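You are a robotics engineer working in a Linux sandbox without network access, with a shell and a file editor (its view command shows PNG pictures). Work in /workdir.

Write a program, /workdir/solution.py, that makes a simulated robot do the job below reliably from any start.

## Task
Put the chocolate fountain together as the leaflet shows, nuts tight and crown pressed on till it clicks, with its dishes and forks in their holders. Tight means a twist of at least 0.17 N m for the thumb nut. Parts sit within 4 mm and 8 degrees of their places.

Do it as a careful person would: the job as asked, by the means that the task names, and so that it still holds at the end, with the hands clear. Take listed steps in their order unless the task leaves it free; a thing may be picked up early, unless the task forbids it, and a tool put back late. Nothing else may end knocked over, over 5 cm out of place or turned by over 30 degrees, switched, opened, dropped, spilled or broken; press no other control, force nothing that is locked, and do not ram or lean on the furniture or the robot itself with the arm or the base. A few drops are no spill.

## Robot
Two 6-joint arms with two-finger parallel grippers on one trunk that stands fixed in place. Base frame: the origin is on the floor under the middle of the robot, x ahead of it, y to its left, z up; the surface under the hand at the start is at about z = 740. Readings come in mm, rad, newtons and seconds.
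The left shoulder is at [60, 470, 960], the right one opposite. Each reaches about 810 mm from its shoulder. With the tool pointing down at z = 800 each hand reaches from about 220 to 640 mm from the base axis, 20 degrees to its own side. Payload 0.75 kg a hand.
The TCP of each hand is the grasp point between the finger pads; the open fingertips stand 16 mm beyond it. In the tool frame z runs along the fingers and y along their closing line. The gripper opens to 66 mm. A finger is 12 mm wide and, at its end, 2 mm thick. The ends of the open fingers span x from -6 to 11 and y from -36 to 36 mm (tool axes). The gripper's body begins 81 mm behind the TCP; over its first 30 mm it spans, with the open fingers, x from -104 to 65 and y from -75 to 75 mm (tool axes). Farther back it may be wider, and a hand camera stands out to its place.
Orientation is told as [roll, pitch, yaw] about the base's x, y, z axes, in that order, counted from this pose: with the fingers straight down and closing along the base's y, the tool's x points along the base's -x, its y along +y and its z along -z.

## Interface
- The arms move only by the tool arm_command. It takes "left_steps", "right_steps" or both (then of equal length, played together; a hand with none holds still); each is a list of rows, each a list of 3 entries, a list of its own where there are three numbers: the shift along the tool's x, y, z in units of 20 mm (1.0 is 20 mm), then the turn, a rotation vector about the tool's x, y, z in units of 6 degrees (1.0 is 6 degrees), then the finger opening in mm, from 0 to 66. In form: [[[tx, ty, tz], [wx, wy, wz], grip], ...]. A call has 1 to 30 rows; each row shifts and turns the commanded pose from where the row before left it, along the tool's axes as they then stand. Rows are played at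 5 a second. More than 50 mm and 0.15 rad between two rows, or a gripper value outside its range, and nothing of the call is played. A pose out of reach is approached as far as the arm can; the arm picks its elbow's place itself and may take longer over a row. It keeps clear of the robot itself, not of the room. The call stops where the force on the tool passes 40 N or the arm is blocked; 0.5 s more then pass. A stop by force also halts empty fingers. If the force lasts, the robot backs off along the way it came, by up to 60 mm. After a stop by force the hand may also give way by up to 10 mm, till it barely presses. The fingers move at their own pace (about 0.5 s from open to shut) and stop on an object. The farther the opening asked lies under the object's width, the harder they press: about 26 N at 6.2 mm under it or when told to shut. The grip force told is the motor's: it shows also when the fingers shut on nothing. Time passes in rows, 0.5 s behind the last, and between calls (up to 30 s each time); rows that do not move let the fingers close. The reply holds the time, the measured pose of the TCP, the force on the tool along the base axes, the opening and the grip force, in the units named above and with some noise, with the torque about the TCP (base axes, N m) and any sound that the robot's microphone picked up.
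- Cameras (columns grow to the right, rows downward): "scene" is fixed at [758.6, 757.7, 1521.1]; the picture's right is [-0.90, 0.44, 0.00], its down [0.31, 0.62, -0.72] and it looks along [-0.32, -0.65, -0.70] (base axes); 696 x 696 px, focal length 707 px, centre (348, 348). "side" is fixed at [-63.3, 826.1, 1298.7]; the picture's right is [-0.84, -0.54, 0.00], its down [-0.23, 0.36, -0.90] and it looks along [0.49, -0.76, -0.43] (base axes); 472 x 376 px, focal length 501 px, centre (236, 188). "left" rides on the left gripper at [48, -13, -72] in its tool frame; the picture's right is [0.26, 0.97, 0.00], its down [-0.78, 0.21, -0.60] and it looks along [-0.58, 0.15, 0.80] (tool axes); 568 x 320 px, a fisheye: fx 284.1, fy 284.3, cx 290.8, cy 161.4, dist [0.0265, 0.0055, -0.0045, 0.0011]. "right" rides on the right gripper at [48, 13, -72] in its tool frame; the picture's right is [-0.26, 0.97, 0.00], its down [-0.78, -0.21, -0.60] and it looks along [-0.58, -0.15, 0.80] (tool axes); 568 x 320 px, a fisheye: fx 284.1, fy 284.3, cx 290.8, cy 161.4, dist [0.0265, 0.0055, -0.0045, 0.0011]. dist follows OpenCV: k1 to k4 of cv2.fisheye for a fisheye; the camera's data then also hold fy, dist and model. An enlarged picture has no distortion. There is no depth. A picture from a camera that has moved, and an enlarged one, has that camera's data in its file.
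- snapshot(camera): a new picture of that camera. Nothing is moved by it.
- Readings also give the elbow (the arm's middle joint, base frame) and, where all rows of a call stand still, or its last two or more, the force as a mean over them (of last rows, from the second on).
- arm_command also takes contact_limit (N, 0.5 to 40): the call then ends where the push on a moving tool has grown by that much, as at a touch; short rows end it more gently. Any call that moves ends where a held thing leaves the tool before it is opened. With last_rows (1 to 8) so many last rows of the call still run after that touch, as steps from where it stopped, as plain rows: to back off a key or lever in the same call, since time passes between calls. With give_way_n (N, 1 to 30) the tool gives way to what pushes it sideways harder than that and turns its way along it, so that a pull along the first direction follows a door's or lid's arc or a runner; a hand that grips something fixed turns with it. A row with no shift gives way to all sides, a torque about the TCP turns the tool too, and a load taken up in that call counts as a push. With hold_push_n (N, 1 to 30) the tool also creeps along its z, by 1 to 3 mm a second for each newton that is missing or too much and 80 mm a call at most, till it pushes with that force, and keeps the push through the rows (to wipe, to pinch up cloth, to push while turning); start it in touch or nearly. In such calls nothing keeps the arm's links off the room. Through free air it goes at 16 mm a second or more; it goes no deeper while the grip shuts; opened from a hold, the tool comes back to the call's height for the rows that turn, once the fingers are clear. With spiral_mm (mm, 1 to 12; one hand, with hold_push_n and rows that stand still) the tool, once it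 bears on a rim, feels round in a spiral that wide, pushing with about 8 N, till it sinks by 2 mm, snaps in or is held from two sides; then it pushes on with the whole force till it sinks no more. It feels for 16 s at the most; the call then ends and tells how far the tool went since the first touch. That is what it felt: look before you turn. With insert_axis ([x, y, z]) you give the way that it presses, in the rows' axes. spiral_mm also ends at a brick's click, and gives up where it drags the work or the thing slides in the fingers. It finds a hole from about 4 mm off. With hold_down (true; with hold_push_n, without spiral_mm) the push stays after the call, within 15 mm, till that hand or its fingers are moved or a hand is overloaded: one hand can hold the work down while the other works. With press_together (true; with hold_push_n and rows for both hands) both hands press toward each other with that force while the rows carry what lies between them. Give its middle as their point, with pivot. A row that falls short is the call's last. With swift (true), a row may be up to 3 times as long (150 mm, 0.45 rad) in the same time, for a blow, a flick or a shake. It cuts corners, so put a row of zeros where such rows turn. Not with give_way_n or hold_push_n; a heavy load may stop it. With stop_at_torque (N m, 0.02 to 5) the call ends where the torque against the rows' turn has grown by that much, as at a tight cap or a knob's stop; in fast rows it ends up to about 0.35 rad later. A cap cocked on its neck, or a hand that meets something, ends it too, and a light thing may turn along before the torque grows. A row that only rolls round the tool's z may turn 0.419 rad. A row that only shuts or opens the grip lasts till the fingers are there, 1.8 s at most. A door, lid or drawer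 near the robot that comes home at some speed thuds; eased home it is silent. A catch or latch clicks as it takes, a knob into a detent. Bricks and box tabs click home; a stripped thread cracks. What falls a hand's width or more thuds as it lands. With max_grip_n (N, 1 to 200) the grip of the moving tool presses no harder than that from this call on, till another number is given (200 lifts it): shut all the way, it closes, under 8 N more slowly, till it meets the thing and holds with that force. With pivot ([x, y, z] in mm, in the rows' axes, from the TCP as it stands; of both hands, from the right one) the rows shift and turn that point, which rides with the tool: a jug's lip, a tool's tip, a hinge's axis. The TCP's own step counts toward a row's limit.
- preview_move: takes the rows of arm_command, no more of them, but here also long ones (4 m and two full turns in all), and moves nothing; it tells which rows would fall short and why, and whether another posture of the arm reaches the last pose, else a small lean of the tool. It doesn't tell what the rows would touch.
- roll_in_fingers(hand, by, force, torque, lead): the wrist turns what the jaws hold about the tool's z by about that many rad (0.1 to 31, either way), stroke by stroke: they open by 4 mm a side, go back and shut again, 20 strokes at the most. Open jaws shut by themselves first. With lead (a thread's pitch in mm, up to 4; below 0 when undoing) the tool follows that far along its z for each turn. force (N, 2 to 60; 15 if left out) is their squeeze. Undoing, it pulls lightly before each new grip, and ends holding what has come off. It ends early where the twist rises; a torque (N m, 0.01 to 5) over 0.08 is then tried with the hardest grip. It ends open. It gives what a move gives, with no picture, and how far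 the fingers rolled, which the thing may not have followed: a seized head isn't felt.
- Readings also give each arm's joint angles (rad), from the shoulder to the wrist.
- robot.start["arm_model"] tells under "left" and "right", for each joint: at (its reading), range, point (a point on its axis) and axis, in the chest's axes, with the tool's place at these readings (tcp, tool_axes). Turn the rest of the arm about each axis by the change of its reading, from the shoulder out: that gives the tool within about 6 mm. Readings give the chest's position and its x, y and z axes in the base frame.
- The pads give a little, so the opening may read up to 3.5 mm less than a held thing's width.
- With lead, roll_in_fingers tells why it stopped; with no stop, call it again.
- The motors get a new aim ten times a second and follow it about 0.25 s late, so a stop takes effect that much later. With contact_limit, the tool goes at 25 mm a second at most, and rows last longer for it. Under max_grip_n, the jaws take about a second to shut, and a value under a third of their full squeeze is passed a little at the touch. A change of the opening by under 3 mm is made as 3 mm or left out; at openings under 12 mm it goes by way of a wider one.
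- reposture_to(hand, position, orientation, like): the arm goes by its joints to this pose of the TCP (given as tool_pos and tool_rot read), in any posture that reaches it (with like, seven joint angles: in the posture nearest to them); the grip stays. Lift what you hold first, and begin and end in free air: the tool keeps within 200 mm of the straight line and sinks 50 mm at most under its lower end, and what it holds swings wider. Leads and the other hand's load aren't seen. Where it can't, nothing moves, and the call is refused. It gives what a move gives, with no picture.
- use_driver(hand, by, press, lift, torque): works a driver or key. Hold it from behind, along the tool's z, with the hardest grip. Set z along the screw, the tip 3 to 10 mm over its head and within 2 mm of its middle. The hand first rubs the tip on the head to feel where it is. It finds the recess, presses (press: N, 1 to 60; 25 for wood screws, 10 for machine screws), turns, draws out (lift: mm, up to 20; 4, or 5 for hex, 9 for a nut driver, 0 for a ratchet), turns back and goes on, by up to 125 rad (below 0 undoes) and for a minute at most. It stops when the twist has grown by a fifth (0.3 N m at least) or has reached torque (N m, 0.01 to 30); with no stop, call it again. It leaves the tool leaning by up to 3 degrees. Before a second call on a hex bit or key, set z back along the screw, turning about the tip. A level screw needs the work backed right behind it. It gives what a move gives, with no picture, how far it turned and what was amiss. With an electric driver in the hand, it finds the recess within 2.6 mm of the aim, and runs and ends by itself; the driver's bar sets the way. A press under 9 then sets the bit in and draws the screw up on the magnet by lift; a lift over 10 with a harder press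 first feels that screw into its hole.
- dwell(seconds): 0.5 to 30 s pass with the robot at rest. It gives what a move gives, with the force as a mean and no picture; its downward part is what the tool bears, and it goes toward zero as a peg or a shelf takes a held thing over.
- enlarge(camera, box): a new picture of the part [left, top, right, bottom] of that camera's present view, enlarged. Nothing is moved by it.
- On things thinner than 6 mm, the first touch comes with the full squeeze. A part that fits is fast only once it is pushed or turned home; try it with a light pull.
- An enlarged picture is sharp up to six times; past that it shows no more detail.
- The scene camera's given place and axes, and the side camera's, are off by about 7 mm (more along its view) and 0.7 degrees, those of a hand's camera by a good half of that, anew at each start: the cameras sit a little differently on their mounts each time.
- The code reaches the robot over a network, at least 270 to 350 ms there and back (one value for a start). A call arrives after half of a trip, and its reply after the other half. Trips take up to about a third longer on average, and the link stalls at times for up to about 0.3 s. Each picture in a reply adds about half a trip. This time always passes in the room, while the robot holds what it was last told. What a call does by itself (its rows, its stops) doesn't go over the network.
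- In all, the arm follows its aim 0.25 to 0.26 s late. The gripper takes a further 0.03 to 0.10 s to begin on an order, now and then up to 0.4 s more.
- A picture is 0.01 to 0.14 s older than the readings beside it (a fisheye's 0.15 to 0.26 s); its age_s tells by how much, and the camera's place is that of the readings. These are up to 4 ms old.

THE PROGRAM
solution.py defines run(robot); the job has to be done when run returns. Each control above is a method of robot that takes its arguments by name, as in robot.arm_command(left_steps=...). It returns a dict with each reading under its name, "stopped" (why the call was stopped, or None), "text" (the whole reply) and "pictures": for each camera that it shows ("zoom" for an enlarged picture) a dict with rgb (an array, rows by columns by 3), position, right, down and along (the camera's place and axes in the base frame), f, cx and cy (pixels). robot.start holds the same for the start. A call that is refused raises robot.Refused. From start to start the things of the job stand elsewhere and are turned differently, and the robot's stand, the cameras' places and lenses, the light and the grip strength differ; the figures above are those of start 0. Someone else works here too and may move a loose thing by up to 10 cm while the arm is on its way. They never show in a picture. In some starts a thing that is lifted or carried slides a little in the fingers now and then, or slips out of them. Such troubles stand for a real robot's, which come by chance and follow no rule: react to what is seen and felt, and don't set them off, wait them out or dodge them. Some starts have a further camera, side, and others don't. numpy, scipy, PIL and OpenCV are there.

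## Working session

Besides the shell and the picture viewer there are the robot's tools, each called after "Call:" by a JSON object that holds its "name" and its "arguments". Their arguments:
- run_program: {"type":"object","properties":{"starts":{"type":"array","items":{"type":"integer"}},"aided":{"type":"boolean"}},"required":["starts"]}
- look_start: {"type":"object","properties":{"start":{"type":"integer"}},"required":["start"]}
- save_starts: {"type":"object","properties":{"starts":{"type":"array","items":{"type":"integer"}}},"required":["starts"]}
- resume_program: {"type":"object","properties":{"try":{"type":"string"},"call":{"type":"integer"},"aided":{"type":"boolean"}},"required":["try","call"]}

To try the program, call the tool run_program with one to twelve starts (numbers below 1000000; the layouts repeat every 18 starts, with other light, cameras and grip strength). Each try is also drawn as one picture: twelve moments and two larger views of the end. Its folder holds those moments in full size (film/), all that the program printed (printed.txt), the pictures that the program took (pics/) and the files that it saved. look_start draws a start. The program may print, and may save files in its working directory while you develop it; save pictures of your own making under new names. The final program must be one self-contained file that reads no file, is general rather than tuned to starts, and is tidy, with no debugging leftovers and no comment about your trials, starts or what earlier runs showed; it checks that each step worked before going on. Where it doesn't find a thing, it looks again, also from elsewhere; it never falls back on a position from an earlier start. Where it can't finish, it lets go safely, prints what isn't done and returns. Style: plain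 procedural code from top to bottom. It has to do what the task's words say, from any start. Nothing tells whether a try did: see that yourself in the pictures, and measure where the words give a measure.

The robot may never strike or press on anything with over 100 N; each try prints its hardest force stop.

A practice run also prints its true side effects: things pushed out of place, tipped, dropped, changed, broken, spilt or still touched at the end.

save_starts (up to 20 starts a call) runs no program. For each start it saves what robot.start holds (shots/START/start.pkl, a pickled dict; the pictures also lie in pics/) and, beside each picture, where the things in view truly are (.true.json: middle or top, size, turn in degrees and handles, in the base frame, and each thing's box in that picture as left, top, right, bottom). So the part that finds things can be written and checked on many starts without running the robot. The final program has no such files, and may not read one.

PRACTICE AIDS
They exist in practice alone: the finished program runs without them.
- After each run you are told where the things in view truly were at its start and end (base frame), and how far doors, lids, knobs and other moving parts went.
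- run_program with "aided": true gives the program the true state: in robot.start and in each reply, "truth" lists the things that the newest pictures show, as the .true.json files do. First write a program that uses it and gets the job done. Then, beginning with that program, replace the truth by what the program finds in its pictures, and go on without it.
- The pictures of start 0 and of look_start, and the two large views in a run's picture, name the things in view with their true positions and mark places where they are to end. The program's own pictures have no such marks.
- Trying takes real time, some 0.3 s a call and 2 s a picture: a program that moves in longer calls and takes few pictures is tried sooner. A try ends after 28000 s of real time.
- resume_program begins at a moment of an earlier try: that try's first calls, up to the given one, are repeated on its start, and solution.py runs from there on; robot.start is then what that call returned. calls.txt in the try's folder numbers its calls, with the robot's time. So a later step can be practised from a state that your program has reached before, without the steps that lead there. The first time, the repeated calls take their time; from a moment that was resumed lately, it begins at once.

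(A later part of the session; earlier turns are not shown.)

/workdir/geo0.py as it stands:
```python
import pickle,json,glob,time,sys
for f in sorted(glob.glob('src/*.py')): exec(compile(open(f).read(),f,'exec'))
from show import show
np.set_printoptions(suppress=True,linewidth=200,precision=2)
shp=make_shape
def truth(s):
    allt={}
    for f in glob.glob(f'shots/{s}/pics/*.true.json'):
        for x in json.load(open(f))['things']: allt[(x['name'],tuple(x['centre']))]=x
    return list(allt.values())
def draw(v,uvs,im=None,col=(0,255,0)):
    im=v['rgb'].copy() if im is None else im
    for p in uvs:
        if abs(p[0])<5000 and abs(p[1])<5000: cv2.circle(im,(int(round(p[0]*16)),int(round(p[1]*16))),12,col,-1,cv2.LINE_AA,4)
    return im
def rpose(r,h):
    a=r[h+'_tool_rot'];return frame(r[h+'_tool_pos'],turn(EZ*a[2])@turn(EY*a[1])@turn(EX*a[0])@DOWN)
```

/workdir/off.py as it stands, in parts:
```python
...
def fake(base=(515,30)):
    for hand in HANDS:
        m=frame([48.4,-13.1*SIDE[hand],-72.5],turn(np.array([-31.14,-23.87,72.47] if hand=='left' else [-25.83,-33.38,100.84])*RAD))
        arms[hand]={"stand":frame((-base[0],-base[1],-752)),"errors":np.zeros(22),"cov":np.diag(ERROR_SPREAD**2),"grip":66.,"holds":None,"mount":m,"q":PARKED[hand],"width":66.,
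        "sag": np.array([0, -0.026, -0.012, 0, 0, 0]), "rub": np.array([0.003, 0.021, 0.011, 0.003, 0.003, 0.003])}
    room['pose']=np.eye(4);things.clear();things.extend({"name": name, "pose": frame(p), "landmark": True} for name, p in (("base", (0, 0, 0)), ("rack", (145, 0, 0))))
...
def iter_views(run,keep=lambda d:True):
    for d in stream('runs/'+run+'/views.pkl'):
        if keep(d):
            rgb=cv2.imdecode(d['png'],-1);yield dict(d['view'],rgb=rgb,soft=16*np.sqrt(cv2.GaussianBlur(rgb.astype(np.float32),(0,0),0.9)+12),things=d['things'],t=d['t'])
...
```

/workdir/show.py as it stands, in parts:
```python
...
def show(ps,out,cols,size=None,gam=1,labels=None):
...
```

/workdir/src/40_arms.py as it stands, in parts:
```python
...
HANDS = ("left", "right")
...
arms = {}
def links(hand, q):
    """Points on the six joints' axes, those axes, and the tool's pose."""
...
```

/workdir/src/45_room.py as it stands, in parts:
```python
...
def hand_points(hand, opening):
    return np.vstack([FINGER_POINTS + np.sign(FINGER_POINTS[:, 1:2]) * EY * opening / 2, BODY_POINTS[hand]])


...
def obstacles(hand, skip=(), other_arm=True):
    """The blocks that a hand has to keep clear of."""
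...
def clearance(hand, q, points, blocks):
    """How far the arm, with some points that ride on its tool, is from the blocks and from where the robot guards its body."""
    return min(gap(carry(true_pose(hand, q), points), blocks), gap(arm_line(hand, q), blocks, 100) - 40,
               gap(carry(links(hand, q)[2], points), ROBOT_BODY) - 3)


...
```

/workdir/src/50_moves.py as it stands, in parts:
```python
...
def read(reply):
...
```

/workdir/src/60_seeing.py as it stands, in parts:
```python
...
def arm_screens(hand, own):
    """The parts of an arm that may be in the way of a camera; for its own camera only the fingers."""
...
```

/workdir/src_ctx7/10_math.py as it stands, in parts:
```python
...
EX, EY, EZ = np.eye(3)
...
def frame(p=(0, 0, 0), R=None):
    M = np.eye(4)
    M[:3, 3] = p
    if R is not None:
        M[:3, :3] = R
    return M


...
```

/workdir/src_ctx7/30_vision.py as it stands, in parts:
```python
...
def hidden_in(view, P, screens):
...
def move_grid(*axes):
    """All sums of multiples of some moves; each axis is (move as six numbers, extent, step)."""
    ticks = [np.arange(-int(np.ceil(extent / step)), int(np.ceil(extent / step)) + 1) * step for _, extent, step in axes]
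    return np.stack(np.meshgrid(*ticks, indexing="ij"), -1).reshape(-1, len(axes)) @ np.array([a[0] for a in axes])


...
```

```bash
cd /workdir; ls runs/040_start110 | tr '\n' ' '; ls runs/040_start110/film | head -30 | tr '\n' ' '; python3 - <<'E'
import json,glob
for s in (0,2,7):
    T={}
    for f in glob.glob(f'shots/{s}/pics/*.true.json'):
        for x in json.load(open(f))['things']:
            if 'fork' in x['name']: T[tuple(x['centre'])]=x
    for x in T.values(): print({k:v for k,v in x.items() if k not in('box','name')})
E
for s in 110 112 115 122; do echo == $s; grep -E "MEASURED fork|lean fork" runs/040_start$s/log.txt | grep -A1 "lean fork" | grep MEAS | cut -c1-120; done; cat start0/pics/000_scene.json | head -c 1500
```

```text
calls.txt cp_00.pkl cp_00p.pkl cp_01.pkl cp_01p.pkl cp_02.pkl cp_02p.pkl cp_03.pkl cp_03p.pkl cp_04.pkl cp_04p.pkl cp_05.pkl cp_05p.pkl cp_06.pkl cp_06p.pkl cp_07.pkl cp_07p.pkl cp_08.pkl cp_08p.pkl cp_09.pkl cp_09p.pkl cp_10.pkl cp_10p.pkl cp_11.pkl cp_11p.pkl cp_12.pkl cp_12p.pkl cp_13.pkl cp_13p.pkl cp_14.pkl cp_14p.pkl cp_cal.pkl film film.png log.txt ov pics printed.txt solution.py views.pkl 00_0s.png 01_52s.png 02_108s.png 03_192s.png 04_309s.png 05_474s.png 06_765s.png 07_944s.png 08_1162s.png 09_1436s.png 10_1771s.png 11_2091s.png {'centre': [658.0, 208.0, 831.0], 'size': [12.0, 12.0, 158.0], 'yaw': -90.0, 'tilt': 2, 'foot_top_z': [752.0, 910.0]}
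{'centre': [660.0, 150.0, 831.0], 'size': [12.0, 12.0, 158.0], 'yaw': -90.0, 'tilt': 0, 'foot_top_z': [752.0, 910.0]}
{'centre': [658.0, 88.0, 831.0], 'size': [12.0, 12.0, 158.0], 'yaw': -90.0, 'tilt': 2, 'foot_top_z': [752.0, 910.0]}
{'centre': [659.0, 28.0, 831.0], 'size': [12.0, 12.0, 158.0], 'yaw': -90.0, 'tilt': 2, 'foot_top_z': [752.0, 910.0]}
{'centre': [659.0, 208.0, 831.0], 'size': [12.0, 12.0, 158.0], 'yaw': -90.0, 'tilt': 2, 'foot_top_z': [752.0, 910.0]}
{'centre': [661.0, 153.0, 831.0], 'size': [12.0, 12.0, 158.0], 'yaw': -90.0, 'tilt': 2, 'foot_top_z': [752.0, 910.0]}
{'centre': [659.0, 88.0, 831.0], 'size': [12.0, 12.0, 158.0], 'yaw': -90.0, 'tilt': 2, 'foot_top_z': [752.0, 910.0]}
{'centre': [659.0, 28.0, 831.0], 'size': [12.0, 12.0, 158.0], 'yaw': -90.0, 'tilt': 2, 'foot_top_z': [752.0, 910.0]}
{'centre': [658.0, 208.0, 831.0], 'size': [12.0, 12.0, 158.0], 'yaw': -90.0, 'tilt': 2, 'foot_top_z': [752.0, 910.0]}
{'centre': [661.0, 153.0, 831.0], 'size': [12.0, 12.0, 158.0], 'yaw': -90.0, 'tilt': 2, 'foot_top_z': [752.0, 910.0]}
{'centre': [659.0, 88.0, 831.0], 'size': [12.0, 12.0, 158.0], 'yaw': -90.0, 'tilt': 2, 'foot_top_z': [752.0, 910.0]}
{'centre': [659.0, 28.0, 831.0], 'size': [12.0, 12.0, 158.0], 'yaw': -90.0, 'tilt': 2, 'foot_top_z': [752.0, 910.0]}
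== 110
[1714] MEASURED fork [-1.28 -0.96 54.32] [ 0.18 -0.28] [3, 1, 3]
[1790] MEASURED fork [-3.15 -1.67 52.97] [0.23 0.01] [3, 1]
[1814] MEASURED fork [ 0.44 -0.52  0.07] [0.08 0.47] [3, 1]
[1867] MEASURED fork [ 1.16  0.03 56.33] [ 0.06 -0.27] [3, 1, 3]
[1896] MEASURED fork [ 0.12  0.23 -0.13] [-0.13  0.08] [3, 1, 3]
[1965] MEASURED fork [ 1.85  0.97 57.13] [-0.49  0.13] [3, 1, 3]
[1989] MEASURED fork [-0.36 -0.65  0.23] [ 2.86 -0.81] [3, 1, 3]
[2056] MEASURED fork [ 0.15 -0.17 50.93] [ 0.27 -0.25] [3, 1, 3]
[2080] MEASURED fork [ 1.84 -2.86 -0.1 ] [ 1.72 -0.22] [1, 3]
== 112
[1661] MEASURED fork [ 3.72 -0.4  51.8 ] [-0.08  0.23] [3, 1, 3]
[1749] MEASURED fork [-1.79 -1.24 48.59] [-0.02  0.58] [1, 3]
[1777] MEASURED fork [-1.1   1.98 -0.11] [2.29 3.09] [1, 3]
[1831] MEASURED fork [ 1.51 -1.73 50.55] [-0.15  0.46] [3, 1, 3]
[1861] MEASURED fork [-0.06 -0.42 -0.12] [-0.25 -0.17] [3, -1, 3]
[1933] MEASURED fork [-0.23  2.03 53.65] [ 0.53 -1.11] [3, 1, 3]
[1962] MEASURED fork [ 1.15 -2.35  0.29] [-1.9   3.83] [3, 1, 3]
[2030] MEASURED fork [-1.41  3.18 50.8 ] [ 0.05 -0.61] [3, 1]
[2064] MEASURED fork [ 1.1  -7.18 -0.64] [-1.6   5.24] [1, 3]
[2134] MEASURED fork [-0.36  0.89 56.69] [0.46 0.18] [3, 1, 3]
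[2159] MEASURED fork [-0.13  0.79 -0.03] [ 2.22 -0.34] [3, 1, 3]
== 115
[1585] MEASURED fork [-2.97 -3.71 53.87] [0.11 0.12] [3, 1, 3]
[1677] MEASURED fork [-0.64 -0.21 52.67] [0.29 0.11] [3, 1]
[1703] MEASURED fork [1.16 0.94 0.16] [-0.23 -0.72] [3, 1]
[1757] MEASURED fork [-2.83 -1.84 53.97] [0.53 0.23] [3, 1, 3]
[1786] MEASURED fork [-0.54 -0.28  0.28] [-1.07  1.92] [3, 1, 3]
[1856] MEASURED fork [ 0.58  3.96 54.02] [ 0.16 -1.33] [3, 1, 3]
[1883] MEASURED fork [ 0.8   0.3  -0.56] [0.08 0.09] [1, 3]
[1931] MEASURED fork [ 2.85  1.54 58.45] [-0.45  0.26] [3, 1, 3]
[1956] MEASURED fork [ 0.91 -0.33  0.38] [-2.96  2.09] [3, 1, 3]
== 122
[1683] MEASURED fork [ 2.11 -1.01 55.71] [-0.35 -0.05] [3, 1]
[1708] MEASURED fork [-0.35 -0.3   0.08] [2.93 1.46] [3, 1]
[1784] MEASURED fork [-0.43 -3.19 53.21] [-0.93  3.06] [3, 1, 3]
[1857] MEASURED fork [ 0.59  1.47 53.96] [-0.1  -0.44] [3, 1, 3]
[1885] MEASURED fork [0.16 0.13 0.85] [-0.9 -2.6] [3, 1, 3]
[1944] MEASURED fork [ 1.94  0.   54.74] [-0.58 -0.29] [3, 1, 3]
[1970] MEASURED fork [ 0.67 -0.06  0.7 ] [-0.21  0.26] [3, 1, 3]
[2017] MEASURED fork [ 3.77  0.42 54.3 ] [-0.49  0.3 ] [3, 3]
[2041] MEASURED fork [1.18 0.06 0.5 ] [-4.1  1. ] [3, 1, 3]
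{"position": [758.6, 757.7, 1521.1], "right": [-0.8974, 0.4412, 0.0], "down": [0.3068, 0.624, -0.7187], "along": [-0.3171, -0.645, -0.6953], "f": 707.3, "cx": 348.0, "cy": 348.0, "age_s": 0.028}
```

View /workdir/runs/040_start110/film.png

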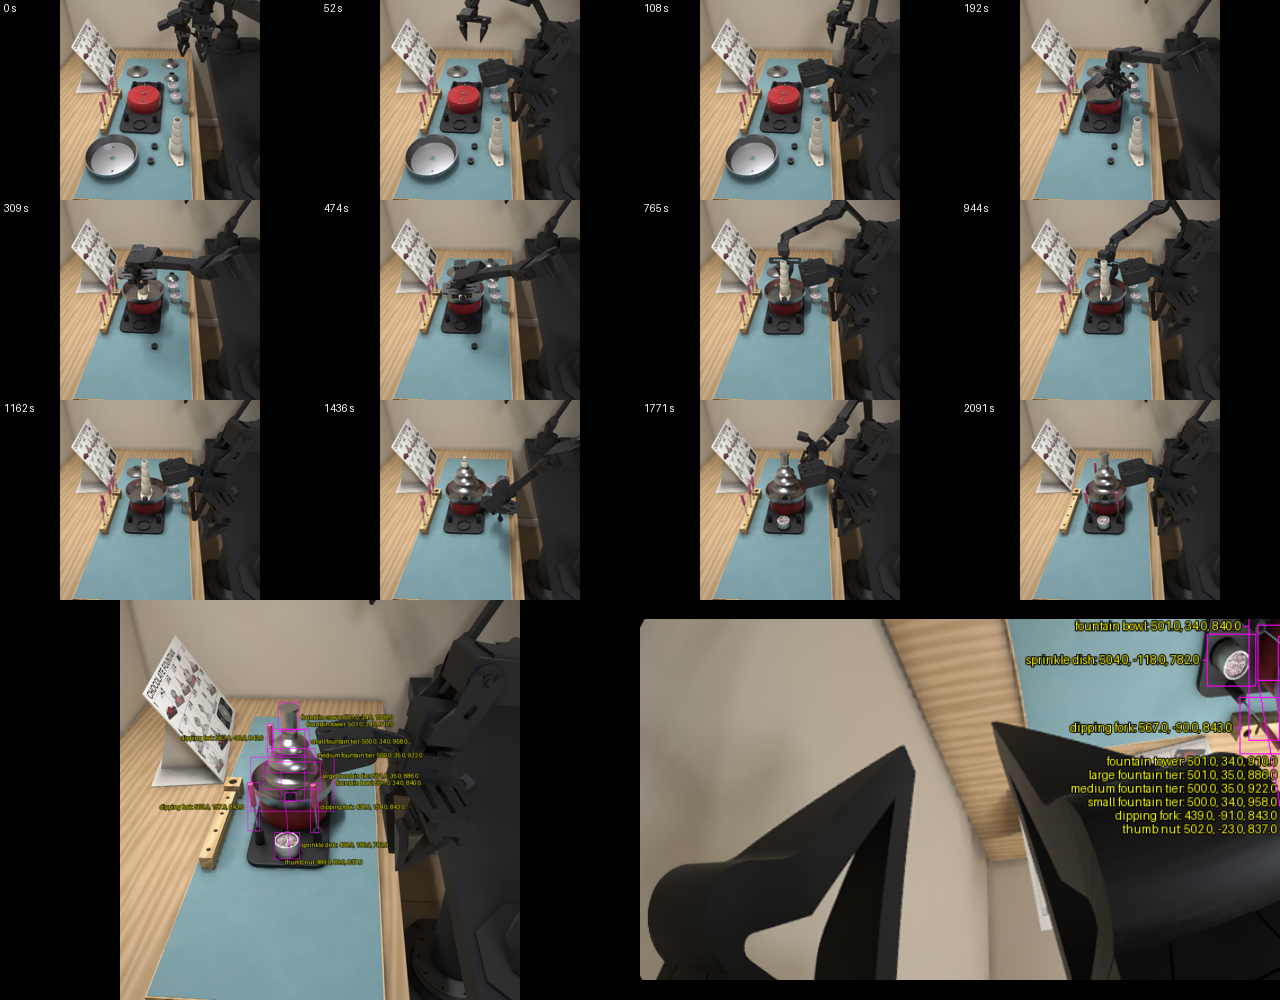

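```bash
cd /workdir && python3 -c "
from PIL import Image
a=Image.open('start0/pics/000_scene.png');print(a.size)
a.crop((150,150,550,550)).resize((1100,1100),Image.LANCZOS).save('pics/m1.png')
"; ls start0 start0/pics; python3 -c "
import json;d=json.load(open('/workdir/shots/0/pics/000_scene.true.json'));print({k:(v if k!='things' else v[:3]) for k,v in d.items()})"
```

```text
(696, 696)
start0:
pics

start0/pics:
000_left.json
000_left.png
000_right.json
000_right.png
000_scene.json
000_scene.png
000_side.json
000_side.png
{'time_s': 0.0, 'things': [{'name': 'fountain bowl', 'centre': [549.0, 384.0, 770.0], 'size': [191.0, 191.0, 36.0], 'yaw': 89.0, 'tilt': 0, 'foot_top_z': [752.0, 788.0], 'box': [275, 482, 440, 637]}, {'name': 'fountain tower', 'centre': [319.0, 385.0, 837.0], 'size': [140.0, 52.0, 170.0], 'yaw': -104.0, 'tilt': 0, 'foot_top_z': [752.0, 922.0], 'box': [486, 400, 553, 543]}, {'name': 'fountain auger', 'centre': [660.0, -30.0, 845.0], 'size': [18.0, 18.0, 186.0], 'yaw': -90.0, 'tilt': 0, 'foot_top_z': [752.0, 938.0], 'box': [138, 271, 167, 357]}]}
```

View /workdir/pics/m1.png

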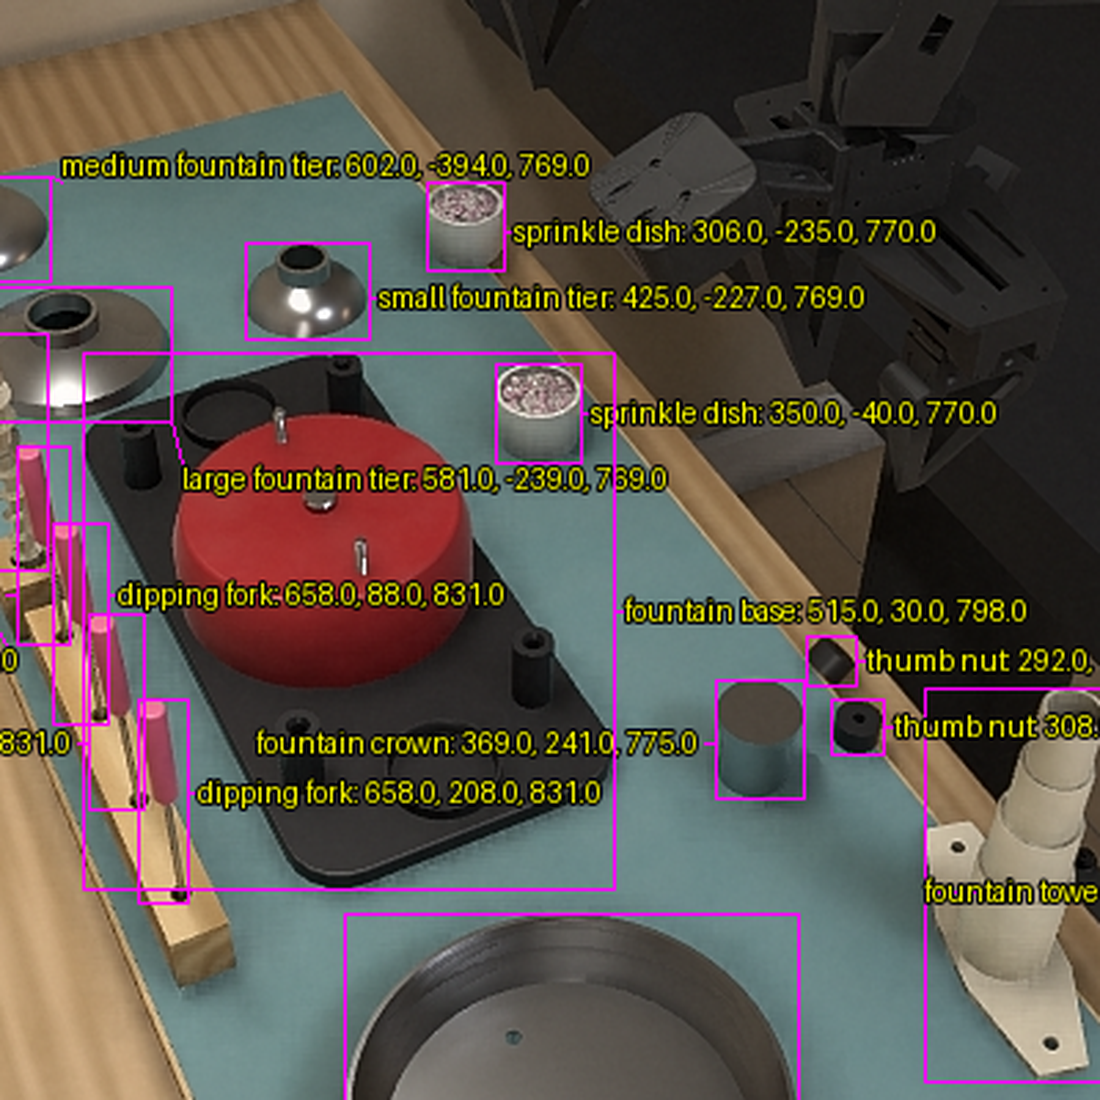

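```bash
cd /workdir; grep -B12 -A7 -m1 "TROUBLE" runs/040_start122/log.txt | cut -c1-150; grep -B7 -A3 "\[663\] TROUBLE" runs/040_start122/log.txt | cut -c1-150;  grep -B7 -A3 -m1 "TROUBLE" runs/040_start124/log.txt | cut -c1-150; grep -B7 -A3 -m1 "TROUBLE" runs/040_start513/log.txt | cut -c1-150
```

```text
[574] stroke [-0.27 -0.2  -0.34] [-2.81 -1.63 -0.93] w 23.0 lag 10.0 tw 0.06 g 31.9 []
[579] stroke [-0.37 -0.48 -0.16] [-3.08 -1.93 -1.1 ] w 23.2 lag 16.7 tw 0.17 g 31.1 []
[580] screw nut left o73 0.79 n168 [-3.4  52.73 80.05] lean [-0.03 -0.08] yaw -0.00
[585] stroke [-0.07 -0.39  0.11] [-2.92 -1.67 -0.4 ] w 23.2 lag 10.5 tw 0.17 g 30.6 []
[589] stroke [ 0.63 -0.07 -0.1 ] [-3.09 -1.9  -0.19] w 23.0 lag 9.7 tw 0.06 g 32.0 []
[593] stroke [0.39 0.07 0.26] [-2.87 -1.59 -0.4 ] w 23.0 lag 5.6 tw 0.03 g 31.0 []
[597] stroke [-0.65 -0.09 -0.18] [-2.42 -0.82 -0.8 ] w 23.5 lag 1.0 tw 0.02 g 32.9 []
[601] stroke [ 0.31 -0.5  -0.  ] [-2.34 -0.74 -0.28] w 23.2 lag 3.2 tw 0.06 g 32.3 []
[605] stroke [0.1  0.19 0.33] [-2.04 -0.41 -0.24] w 23.2 lag 12.1 tw 0.10 g 32.9 []
[606] screw nut left o74 0.73 n168 [-3.43 52.41 79.86] lean [-0.02 -0.05] yaw -0.00
[611] stroke [ 0.37 -0.16 -0.21] [-3.51 -4.76 -0.49] w 21.8 lag 12.8 tw 0.18 g 27.6 []
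[616] stroke [ 0.45 -0.43  0.02] [-4.27 -6.87 -0.44] w 20.7 lag 29.3 tw 0.32 g 31.0 []
[616] TROUBLE the left hand has lost hold of its nut
[616]   at ('left', array([-0.64,  1.06,  0.66, -0.54,  1.24,  1.33]), array([ -6.86,  47.24, 102.05]), array([-15.5,   9. ,   1.9]), 20.7) ('right', 
[630] BASE 0.79 798 [-0.03 -1.69 -0.  ] lean [ 0. -0.] yaw 1.18
[642] screw nut left o75 0.81 n199 [-2.93 53.71 79.35] lean [ 0.   -0.03] yaw 0.00
[663] stroke [-1.21  0.67 -0.1 ] [-3.97 -5.57 -0.31] w 20.7 lag 4.0 tw 0.10 g 30.9 []
[663] TROUBLE the left hand has lost hold of its nut
[663]   at ('left', array([-0.63,  1.06,  0.66, -0.54,  1.24,  1.36]), array([ -6.23,  49.86, 102.17]), array([ 0.5, -3.4,  3.9]), 20.7) ('right', arr
[677] BASE 0.79 816 [-0.32  0.18 -0.  ] lean [ 0. -0.] yaw 0.10
[611] stroke [ 0.37 -0.16 -0.21] [-3.51 -4.76 -0.49] w 21.8 lag 12.8 tw 0.18 g 27.6 []
[616] stroke [ 0.45 -0.43  0.02] [-4.27 -6.87 -0.44] w 20.7 lag 29.3 tw 0.32 g 31.0 []
[616] TROUBLE the left hand has lost hold of its nut
[616]   at ('left', array([-0.64,  1.06,  0.66, -0.54,  1.24,  1.33]), array([ -6.86,  47.24, 102.05]), array([-15.5,   9. ,   1.9]), 20.7) ('right', 
[630] BASE 0.79 798 [-0.03 -1.69 -0.  ] lean [ 0. -0.] yaw 1.18
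[642] screw nut left o75 0.81 n199 [-2.93 53.71 79.35] lean [ 0.   -0.03] yaw 0.00
[663] stroke [-1.21  0.67 -0.1 ] [-3.97 -5.57 -0.31] w 20.7 lag 4.0 tw 0.10 g 30.9 []
[663] TROUBLE the left hand has lost hold of its nut
[663]   at ('left', array([-0.63,  1.06,  0.66, -0.54,  1.24,  1.36]), array([ -6.23,  49.86, 102.17]), array([ 0.5, -3.4,  3.9]), 20.7) ('right', arr
[677] BASE 0.79 816 [-0.32  0.18 -0.  ] lean [ 0. -0.] yaw 0.10
[690] screw nut left o76 0.81 n180 [-2.63 53.19 79.34] lean [-0.03 -0.01] yaw -0.00
[405] stroke [-1.27 -0.59  0.85] [ 0.12 -0.83  0.37] w 23.8 lag 10.9 tw 0.02 g 27.3 []
[406] screw nut left o69 0.89 n173 [-0.04 55.67 83.15] lean [-0.02 -0.06] yaw -0.00
[411] stroke [-0.7  -0.86  0.2 ] [-0.02 -1.18 -0.28] w 23.4 lag 7.7 tw -0.04 g 27.9 []
[415] stroke [-0.05  0.31 -0.73] [-0.45 -2.72 -1.08] w 23.4 lag 13.2 tw -0.00 g 26.2 []
[419] stroke [0.51 0.17 0.08] [-0.4  -2.72  0.  ] w 23.4 lag 10.0 tw 0.06 g 27.1 []
[424] stroke [-1.22 -0.81 -1.4 ] [-0.41 -2.22 -2.18] w 23.4 lag 6.2 tw -0.00 g 26.0 []
[428] stroke [-0.44 -0.49  0.11] [ -1.81 -12.09   7.33] w 16.2 lag 6.3 tw 0.07 g 0.1 []
[428] TROUBLE the left hand has lost hold of its nut
[428]   at ('left', array([-0.6 ,  1.03,  0.65, -0.62,  1.27,  1.37]), array([ -1.55,  45.59, 112.95]), array([-10.4,   1.8,   2.4]), 16.2) ('right', 
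[442] BASE 0.74 849 [ 0.26 -0.36 -0.  ] lean [-0. -0.] yaw 0.22
[454] screw nut left o70 0.88 n186 [-0.03 56.58 83.28] lean [-0.04 -0.05] yaw -0.00
[563] stroke [ 0.7  -0.42 -0.15] [ 0.1  -1.49 -0.34] w 23.4 lag 11.6 tw 0.17 g 29.0 []
[568] stroke [ 0.31 -0.73  0.17] [-0.17 -2.98  0.15] w 23.8 lag 26.6 tw 0.31 g 28.8 []
[569] screw nut left o65 0.86 n171 [ 1.41 56.34 79.28] lean [ 0.01 -0.06] yaw 0.00
[574] stroke [0.54 0.62 0.04] [ 0.15 -3.76 -0.01] w 23.8 lag 14.0 tw 0.15 g 23.5 []
[576] stroke [-1.54 -0.07  0.13] [-0.36 -3.02  0.06] w 23.6 lag 11.0 tw 0.06 g 28.2 []
[579] stroke [ 0.3  -0.97  0.34] [-0.52 -4.76  0.36] w 23.4 lag 23.0 tw 0.25 g 26.4 []
[582] stroke [-0.51  0.1  -0.77] [ 0.67 -7.65  8.41] w 16.3 lag 13.4 tw 0.08 g 0.8 []
[582] TROUBLE the left hand has lost hold of its nut
[582]   at ('left', array([-0.58,  1.06,  0.6 , -0.62,  1.33,  1.3 ]), array([  2.4 ,  50.65, 110.88]), array([-9.6,  3.4,  5. ]), 16.3) ('right', arr
[596] BASE 0.80 548 [ 0.73 -0.06 -0.  ] lean [-0.  0.] yaw 0.20
[608] screw nut left o66 0.85 n186 [ 0.9  55.92 78.81] lean [-0.04 -0.02] yaw -0.00
```

```bash
cd /workdir && awk '/^\[14[89][0-9]\]|^\[1[5-7][0-9][0-9]\]/' runs/040_start507/log.txt | grep -v "  scene" | cut -c1-165 | head -90
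```

```text
[1480] MEASURED dish [ 0.43 -0.16  0.19] [-0.08  0.04] [3, 1]
[1486] MEASURED dish [0.57 0.07 0.3 ] [-0.03  0.08] [3, 1]
[1486] CHECKPOINT 10p call 775
[1494] CHECKPOINT 10 call 777
[1494] BASE 0.77 392 [-0.04  0.02 -0.  ] lean [ 0. -0.] yaw -0.02
[1494] lean fork scene o191 0.85 n137 [148.76   2.58   0.2 ] lean [-2.12 -4.5 ] yaw -0.65
[1494] PLAN fork right direct 5.3 [148.76   2.58   0.2 ] [  64. -124.   12.]
[1508] close fork right o192 0.88 n72 [146.79   1.16   0.54] lean [ 0.1  -0.56] yaw -0.76
[1511] close fork right o193 0.95 n76 [146.28   1.5    0.94] lean [-0.57 -2.45] yaw -1.03
[1517] miss [-0.39  0.54  2.35] width 10.7
[1522] held fork right o194 0.91 n64 [145.68   0.96  67.98] lean [-0.16 -0.76] yaw -1.45
[1522] TROUBLE there is no free way for the right arm
[1522]   at ('left', array([ 0.25, -0.45,  1.85, -0.  ,  1.5 , -0.  ]), array([-196.39,  514.88,  365.64]), array([-0.2,  0.4, -1.3]), 65.8) ('right', array([ 0.62, 
[1522] CLEARING right there is no free way for the right arm
[1522] CLEARING right there is no free way for the right arm
[1544] BASE 0.77 395 [-0.   -0.01 -0.  ] lean [ 0. -0.] yaw 0.01
[1544] lean fork scene o195 0.82 n142 [148.58 182.45   0.17] lean [-2.09 -4.43] yaw -0.66
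[1544] PLAN fork left relay 2.2 [148.58 182.45   0.17] [ -64. -124.   12.]
[1593] close fork left o196 0.85 n102 [149.04 181.98  -0.26] lean [-2.19 -4.55] yaw -0.72
[1596] close fork left o197 0.90 n110 [149.08 182.26  -0.2 ] lean [-2.02 -4.76] yaw -0.43
[1603] miss [0.96 0.03 1.01] width 10.7
[1608] held fork left o198 0.85 n90 [150.36 180.11  51.64] lean [-0.13  0.33] yaw -0.37
[1608] swing fork scene o199 0.83 n90 [148.71 181.2   51.8 ] lean [0.05 0.11] yaw -0.37
[1623] held fork left o200 0.89 n89 [ -64.73 -126.23   67.84] lean [-0.09  0.1 ] yaw 9.63
[1623] swing fork scene o201 0.75 n14 [ -63.73 -124.03   67.58] lean [ 0.13 -0.12] yaw 9.64
[1623] MEASURED fork [ 0.42 -0.98 55.31] [ 0.1  -0.27] [1]
[1628] swing fork scene o204 0.74 n15 [ -64.17 -123.75   54.88] lean [-0.19  0.13] yaw 10.20
[1628] MEASURED fork [ 0.2  -0.38 43.05] [-0.16  0.07] [1]
[1633] peck aim [0. 0.] hover [ 0.2  -0.38 43.05] got [-0.98  1.01 31.84] [-3.8  4.1 -2.8]
[1636] swing fork scene o207 0.97 n16 [ -65.82 -125.21   11.91] lean [ 0.38 -0.12] yaw 9.82
[1636] MEASURED fork [-1.82 -1.09 -0.1 ] [ 0.37 -0.11] [3, 1]
[1653] lean fork scene o210 0.95 n29 [ -65.79 -125.15   11.84] lean [0.45 0.59] yaw 9.82
[1653] PLAN fork right direct 1.1 [ -65.79 -125.15   11.84] [  64. -124.   12.]
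[1662] close fork right o211 0.86 n103 [ -64.68 -123.45   11.88] lean [-1.33 -2.07] yaw 9.54
[1665] close fork right o212 0.81 n111 [ -64.9  -123.56   11.87] lean [-1.34 -2.14] yaw 10.09
[1671] miss [ 0.34 -0.03 -0.56] width 10.7
[1676] held fork right o213 0.78 n93 [ -62.13 -121.4    65.47] lean [-0.47 -0.29] yaw 9.98
[1676] swing fork scene o214 0.82 n27 [ -61.05 -122.21   65.74] lean [-0.42 -0.07] yaw 9.98
[1682] held fork right o215 0.85 n93 [  64.96 -123.96   65.06] lean [0.06 0.23] yaw -15.10
[1682] MEASURED fork [ 1.51 -1.04 53.21] [0.14 0.16] [3, 1]
[1686] MEASURED fork [ 0.37 -0.85 45.29] [-0.01  0.2 ] [3, 1]
[1691] peck aim [0. 0.] hover [ 0.37 -0.85 45.29] got [ 0.51  2.33 37.06] [4.4 2.7 0.9]
[1695] peck aim [ 0.  -0.5] hover [-0.75 -0.41 45.7 ] got [-0.87  0.32 35.97] [-3.1 -1.   0.1]
[1699] MEASURED fork [1.14 0.55 0.55] [-0.3  -0.24] [3, 1]
[1705] lean fork scene o222 0.62 n209 [  66.03 -121.42   12.32] lean [-4.56 -4.5 ] yaw -14.54
[1705] lean fork right o223 0.62 n209 [  66.03 -121.42   12.32] lean [-4.56 -4.5 ] yaw -14.54
[1705] MEASURED fork [3.06 4.97 0.94] [-4.23 -4.11] [3, 1]
[1705] TROUBLE the fork has not stayed in its place
[1705]   at ('left', array([ 0.25, -0.45,  1.85, -0.01,  1.5 ,  0.01]), array([-196.72,  514.57,  365.23]), array([0.7, 0. , 1.1]), 26.7) ('right', array([ 0.4 ,  0.
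[1715] BASE 0.78 395 [-0.02 -0.   -0.  ] lean [ 0. -0.] yaw -0.01
[1715] lean fork scene o226 0.81 n125 [  67.26 -118.98   12.89] lean [-4.31 -3.99] yaw -14.96
[1715] PLAN fork right direct 1.2 [  67.26 -118.98   12.89] [  64. -124.   12.]
[1727] close fork right o227 0.88 n102 [  65.8  -119.95   12.86] lean [-3.77 -3.27] yaw -14.47
[1730] close fork right o228 0.90 n110 [  65.46 -119.61   12.6 ] lean [-3.62 -3.29] yaw -14.33
[1736] miss [ 0.78  0.   -0.37] width 10.7
[1742] held fork right o229 0.74 n92 [  65.4  -119.04   67.63] lean [ 0.21 -0.2 ] yaw -13.98
[1753] swing fork scene o230 0.81 n102 [-137.35 -228.8   107.99] lean [ 2.26 -1.5 ] yaw -130.21
[1761] held fork right o231 0.88 n85 [  61.93 -123.18   64.69] lean [0.43 0.1 ] yaw -19.22
[1761] MEASURED fork [-1.79 -0.71 52.96] [0.4 0. ] [3, 1]
[1766] MEASURED fork [-0.21 -0.49 46.66] [-0.07  0.09] [3, 1]
[1772] peck aim [0. 0.] hover [-0.67 -0.92 44.46] got [ 0.82 -0.51 33.58] [2.6 0.9 0.3]
[1775] MEASURED fork [ 1.22  1.35 -0.04] [-0.4  -0.49] [3, 1]
[1782] lean fork scene o238 0.57 n217 [  65.82 -122.48   11.77] lean [-3.16 -0.45] yaw -20.04
[1782] lean fork right o239 0.57 n217 [  65.82 -122.48   11.77] lean [-3.16 -0.45] yaw -20.04
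[1782] measure fork right o241 0.56 n98 [  67.18 -118.37   11.59] lean [-2.66 -0.13] yaw -20.03
[1782] MEASURED fork [3.36 4.47 0.19] [-2.93 -0.08] [3, 1]
[1782] TROUBLE the fork has not stayed in its place
[1782]   at ('left', array([ 0.25, -0.45,  1.85, -0.01,  1.5 ,  0.01]), array([-197.2 ,  514.35,  366.04]), array([ 0.7, -1. ,  0.1]), 26.7) ('right', array([ 0.39, 
[1792] BASE 0.77 395 [-0.01  0.   -0.  ] lean [ 0. -0.] yaw -0.00
[1792] lean fork scene o242 0.79 n127 [  67.4  -119.59   12.18] lean [-2.95  0.08] yaw -20.11
[1792] PLAN fork right direct 1.1 [  67.4  -119.59   12.18] [  64. -124.   12.]
```

```bash
cd /workdir && cat > t37.py <<'E'
exec(open('off.py').read())
ims=[];lab=[]
for r in ('040_start504','040_start516','040_start505','040_start513','040_start507','040_start521'):
    for v in iter_views(r,lambda d:d['id']==0):
        ims.append(v['rgb']);lab.append(r)
show(ims,'pics/m1.png',3,520,.8,lab)
for s in range(18):
    st=pickle.load(open('shots/%d/start.pkl'%s,'rb'))
    print(s,*[(n,np.round(p['position']).astype(int).tolist(),round(p['f'])) for n,p in st['pictures'].items() if n not in HANDS])
E
python3 t37.py
```

```text
0 ('scene', [759, 758, 1521], 707) ('side', [-63, 826, 1299], 501)
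1 ('scene', [-57, 705, 1979], 956) ('side', [-125, 1149, 1350], 516)
2 ('scene', [909, 521, 1690], 658) ('side', [-665, 1308, 1426], 516)
3 ('scene', [869, -463, 1688], 684) ('side', [-34, 854, 1259], 482)
4 ('scene', [947, 624, 1620], 661) ('side', [-14, 904, 1314], 496)
5 ('scene', [824, 545, 1580], 648) ('side', [194, -380, 1878], 362)
6 ('scene', [712, 633, 1706], 739) ('side', [-31, 881, 1203], 498)
7 ('scene', [852, 592, 1620], 672) ('side', [-25, 1203, 1373], 516)
8 ('scene', [502, 781, 1563], 720) ('side', [-423, 1391, 1550], 516)
9 ('scene', [16, 495, 1710], 676) ('side', [193, 1192, 1488], 516)
10 ('scene', [741, 707, 1546], 728) ('side', [6, 820, 1276], 455)
11 ('scene', [836, 659, 1641], 697) ('side', [2, 892, 1292], 491)
12 ('scene', [252, 643, 1699], 659) ('side', [242, 1268, 1379], 516)
13 ('scene', [902, 743, 1467], 668) ('side', [-62, 843, 1230], 505)
14 ('scene', [946, 816, 1845], 936) ('side', [-15, -11, 2223], 516)
15 ('scene', [877, 836, 1440], 756) ('side', [54, 230, 2269], 516)
16 ('scene', [777, 593, 1653], 643) ('side', [205, -178, 1946], 386)
17 ('scene', [860, -478, 1716], 628) ('side', [5, -69, 2228], 516)
```

View /workdir/pics/m1.png

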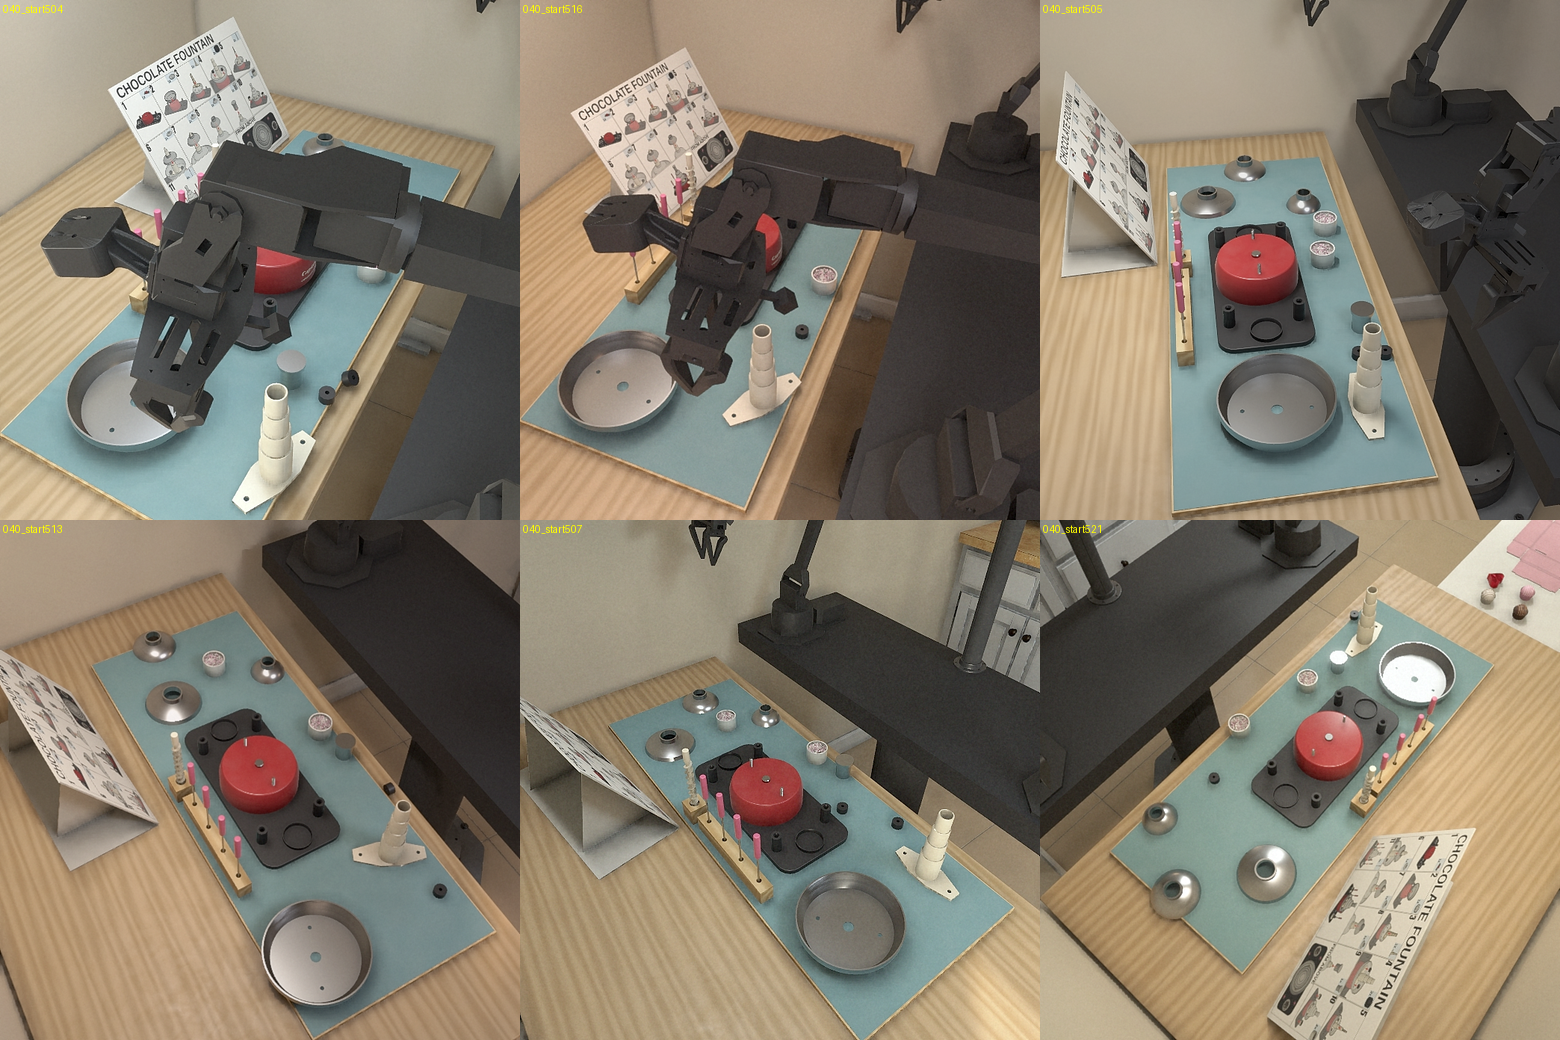

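```bash
cd /workdir && cat > t38.py <<'E'
exec(open('off.py').read())
fake()
cams=[]
for s in range(18):
    st=pickle.load(open('shots/%d/start.pkl'%s,'rb'))
    cams+=[(n,np.array(p['position'])-[515,30,752]) for n,p in st['pictures'].items() if n not in HANDS]
for r in glob.glob('runs/04*/cp_cal.pkl')+glob.glob('runs/037*/cp_cal.pkl'):
    c=pickle.load(open(r,'rb'))[2]
    cams+=[(n,p['pose'][:3,3]) for n,p in c.items() if n not in HANDS]
for r in ('040_start504','040_start516'):
    for v in iter_views(r,lambda d:d['id']==0): cams.append(('scene',v['pose'][:3,3]-[515,30,0]))
P=move_grid((EX,150,50),(EY,200,50),(EZ,100,100))+EZ*100
Q=move_grid((EX,200,50),(EY,450,50))
for hand in HANDS:
    C=[(w,a,b,c) for a,b,c in ((-.45,1.85,1.5),(-1.1,2.3,1.75),(-1.35,2.6,1.5),(-.2,2.4,.7)) for w in ((-.1,.25,.7,1.2,1.55) if hand=='left' else (-.05,-.4))]
    R=[]
    for w,a,b,c in C:
        arms[hand]['q']=np.array([w,a,b,0,c,0]);sc=arm_screens(hand,False)
        R.append([hidden_in({'pose':frame(e)},P,sc).mean()+.5*hidden_in({'pose':frame(e)},Q,sc).mean() for n,e in cams])
        print(hand,(w,a,b,c),'tcp',links(hand,arms[hand]['q'])[2][:3,3].round(),'elbow',links(hand,arms[hand]['q'])[0][2].round(),'scene mean %.3f max %.2f side mean %.3f max %.2f'%tuple(f([r for r,(n,e) in zip(R[-1],cams) if n==k]) for k in('scene','side') for f in(np.mean,np.max)), 'clear %.0f'%clearance(hand,arms[hand]['q'],hand_points(hand,66),obstacles(hand,other_arm=False)))
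    R=np.array(R);print('best per cam: mean',R.min(0).mean(),'max',R.min(0).max())
print(len(cams),np.array([e for n,e in cams if n=='scene']).round().astype(int).tolist())
E
python3 t38.py
```

```text
left (-0.1, -0.45, 1.85, 1.5) tcp [ 325.  443. 1113.] elbow [ -16.  478. 1256.] scene mean 0.110 max 1.00 side mean 0.069 max 0.49 clear 57
left (0.25, -0.45, 1.85, 1.5) tcp [ 318.  536. 1113.] elbow [ -14.  451. 1256.] scene mean 0.140 max 1.21 side mean 0.075 max 0.52 clear 57
left (0.7, -0.45, 1.85, 1.5) tcp [ 264.  642. 1113.] elbow [   1.  420. 1256.] scene mean 0.138 max 1.08 side mean 0.101 max 0.52 clear 57
left (1.2, -0.45, 1.85, 1.5) tcp [ 157.  718. 1113.] elbow [  32.  398. 1256.] scene mean 0.037 max 0.73 side mean 0.270 max 1.22 clear 57
left (1.55, -0.45, 1.85, 1.5) tcp [  66.  737. 1113.] elbow [  58.  393. 1256.] scene mean 0.008 max 0.25 side mean 0.490 max 1.48 clear 57
left (-0.1, -1.1, 2.3, 1.75) tcp [ 137.  462. 1062.] elbow [-179.  494. 1149.] scene mean 0.010 max 0.12 side mean 0.211 max 1.35 clear 57
left (0.25, -1.1, 2.3, 1.75) tcp [ 135.  489. 1062.] elbow [-173.  411. 1149.] scene mean 0.010 max 0.12 side mean 0.202 max 1.18 clear 57
left (0.7, -1.1, 2.3, 1.75) tcp [ 119.  520. 1062.] elbow [-124.  315. 1149.] scene mean 0.011 max 0.29 side mean 0.216 max 0.99 clear 57
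left (1.2, -1.1, 2.3, 1.75) tcp [  88.  542. 1062.] elbow [ -27.  246. 1149.] scene mean 0.017 max 0.69 side mean 0.245 max 0.90 clear 57
left (1.55, -1.1, 2.3, 1.75) tcp [  62.  547. 1062.] elbow [  55.  230. 1149.] scene mean 0.023 max 0.95 side mean 0.195 max 0.82 clear 57
left (-0.1, -1.35, 2.6, 1.5) tcp [141. 462. 994.] elbow [-218.  498. 1084.] scene mean 0.004 max 0.08 side mean 0.235 max 0.94 clear 57
left (0.25, -1.35, 2.6, 1.5) tcp [139. 490. 994.] elbow [-211.  401. 1084.] scene mean 0.004 max 0.08 side mean 0.240 max 1.24 clear 57
left (0.7, -1.35, 2.6, 1.5) tcp [122. 522. 994.] elbow [-154.  290. 1084.] scene mean 0.003 max 0.11 side mean 0.266 max 1.10 clear 57
left (1.2, -1.35, 2.6, 1.5) tcp [ 89. 546. 994.] elbow [ -41.  209. 1084.] scene mean 0.006 max 0.26 side mean 0.265 max 1.09 clear 57
left (1.55, -1.35, 2.6, 1.5) tcp [ 62. 551. 994.] elbow [  54.  190. 1084.] scene mean 0.013 max 0.55 side mean 0.201 max 1.04 clear 57
left (-0.1, -0.2, 2.4, 0.7) tcp [348. 441. 896.] elbow [  59.  470. 1266.] scene mean 0.066 max 0.63 side mean 0.410 max 0.93 clear 57
left (0.25, -0.2, 2.4, 0.7) tcp [340. 542. 896.] elbow [  59.  470. 1266.] scene mean 0.043 max 0.52 side mean 0.365 max 1.05 clear 57
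left (0.7, -0.2, 2.4, 0.7) tcp [281. 656. 896.] elbow [  59.  469. 1266.] scene mean 0.018 max 0.32 side mean 0.393 max 1.09 clear 57
left (1.2, -0.2, 2.4, 0.7) tcp [165. 739. 896.] elbow [  60.  469. 1266.] scene mean 0.003 max 0.07 side mean 0.504 max 1.30 clear 25
left (1.55, -0.2, 2.4, 0.7) tcp [ 66. 759. 896.] elbow [  60.  469. 1266.] scene mean 0.002 max 0.07 side mean 0.385 max 1.37 clear 25
best per cam: mean 0.02283843511913687 max 0.49331662489557226
right (-0.05, -0.45, 1.85, 1.5) tcp [ 326. -483. 1113.] elbow [ -17. -466. 1256.] scene mean 0.000 max 0.00 side mean 0.000 max 0.00 clear 57
right (-0.4, -0.45, 1.85, 1.5) tcp [ 306. -574. 1113.] elbow [ -11. -440. 1256.] scene mean 0.000 max 0.00 side mean 0.000 max 0.00 clear -29
right (-0.05, -1.1, 2.3, 1.75) tcp [ 137. -474. 1062.] elbow [-180. -458. 1149.] scene mean 0.000 max 0.00 side mean 0.000 max 0.00 clear 57
right (-0.4, -1.1, 2.3, 1.75) tcp [ 131. -500. 1062.] elbow [-161. -376. 1149.] scene mean 0.000 max 0.00 side mean 0.000 max 0.00 clear 43
right (-0.05, -1.35, 2.6, 1.5) tcp [ 141. -474.  994.] elbow [-219. -456. 1084.] scene mean 0.000 max 0.00 side mean 0.000 max 0.00 clear 57
right (-0.4, -1.35, 2.6, 1.5) tcp [ 135. -502.  994.] elbow [-198. -361. 1084.] scene mean 0.000 max 0.00 side mean 0.000 max 0.00 clear 48
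right (-0.05, -0.2, 2.4, 0.7) tcp [ 349. -484.  896.] elbow [  59. -470. 1266.] scene mean 0.000 max 0.00 side mean 0.000 max 0.00 clear 55
right (-0.4, -0.2, 2.4, 0.7) tcp [ 326. -583.  896.] elbow [  59. -470. 1266.] scene mean 0.000 max 0.00 side mean 0.000 max 0.00 clear -38
best per cam: mean 0.0 max 0.0
78 [[244, 728, 769], [-572, 675, 1227], [394, 491, 938], [354, -493, 936], [432, 594, 868], [309, 515, 828], [197, 603, 954], [337, 562, 868], [-13, 751, 811], [-499, 465, 958], [226, 677, 794], [320, 629, 889], [-263, 613, 947], [387, 713, 715], [431, 786, 1093], [362, 806, 688], [262, 563, 901], [344, -508, 964], [-536, 1108, 898], [419, 614, 779], [-143, 864, 704], [136, 1059, 973], [-803, 439, 699], [-326, 778, 684], [420, 736, 1201], [92, 1097, 888], [314, -482, 1006], [209, 677, 862], [281, 806, 705], [162, 597, 1011], [-389, 1096, 847], [366, 599, 781], [312, 504, 925], [111, 859, 755], [94, 827, 713], [288, 524, 951], [-503, 460, 984], [-530, 1069, 830], [216, 722, 829], [-27, 835, 746], [-404, 752, 768], [-365, 764, 744]]
```

```bash
cd /workdir && sed -i 's/^for hand in HANDS:/for hand in ["left"]:/; s/^    C=.*/    C=[(.25,-.45,1.85,1.5),(.25,-.85,2.3,1.45),(.25,-.8,2.4,1.3),(.6,-.8,2.4,1.3),(0,-.8,2.4,1.3),(1.2,-.45,1.85,1.5),(1.2,-.8,2.4,1.3)]/; s/^print(len(cams).*//' t38.py && cat >> t38.py <<'E'
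S=np.array([n=='scene' for n,e in cams])
for ks in ((0,1),(0,2),(0,2,6),(0,2,5)): print(ks,np.sort(R[list(ks)].min(0)[S])[-6:])
E
python3 t38.py
```

```text
left (0.25, -0.45, 1.85, 1.5) tcp [ 318.  536. 1113.] elbow [ -14.  451. 1256.] scene mean 0.140 max 1.21 side mean 0.075 max 0.52 clear 57
left (0.25, -0.85, 2.3, 1.45) tcp [ 215.  509. 1045.] elbow [-120.  424. 1203.] scene mean 0.039 max 0.49 side mean 0.295 max 0.92 clear 57
left (0.25, -0.8, 2.4, 1.3) tcp [ 229.  513. 1009.] elbow [-108.  427. 1212.] scene mean 0.035 max 0.47 side mean 0.366 max 1.01 clear 57
left (0.6, -0.8, 2.4, 1.3) tcp [ 204.  568. 1009.] elbow [ -83.  372. 1212.] scene mean 0.029 max 0.38 side mean 0.391 max 1.08 clear 57
left (0, -0.8, 2.4, 1.3) tcp [ 234.  470. 1009.] elbow [-114.  470. 1212.] scene mean 0.041 max 0.53 side mean 0.360 max 0.92 clear 57
left (1.2, -0.45, 1.85, 1.5) tcp [ 157.  718. 1113.] elbow [  32.  398. 1256.] scene mean 0.037 max 0.73 side mean 0.270 max 1.22 clear 57
left (1.2, -0.8, 2.4, 1.3) tcp [ 123.  632. 1009.] elbow [  -3.  308. 1212.] scene mean 0.023 max 0.92 side mean 0.501 max 1.22 clear 57
best per cam: mean 0.0311123249719741 max 0.5044555834029518
(0, 1) [0.13 0.14 0.14 0.19 0.39 0.49]
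(0, 2) [0.12 0.12 0.13 0.13 0.36 0.47]
(0, 2, 6) [0.   0.   0.   0.02 0.04 0.13]
(0, 2, 5) [0.01 0.01 0.03 0.13 0.36 0.47]
```

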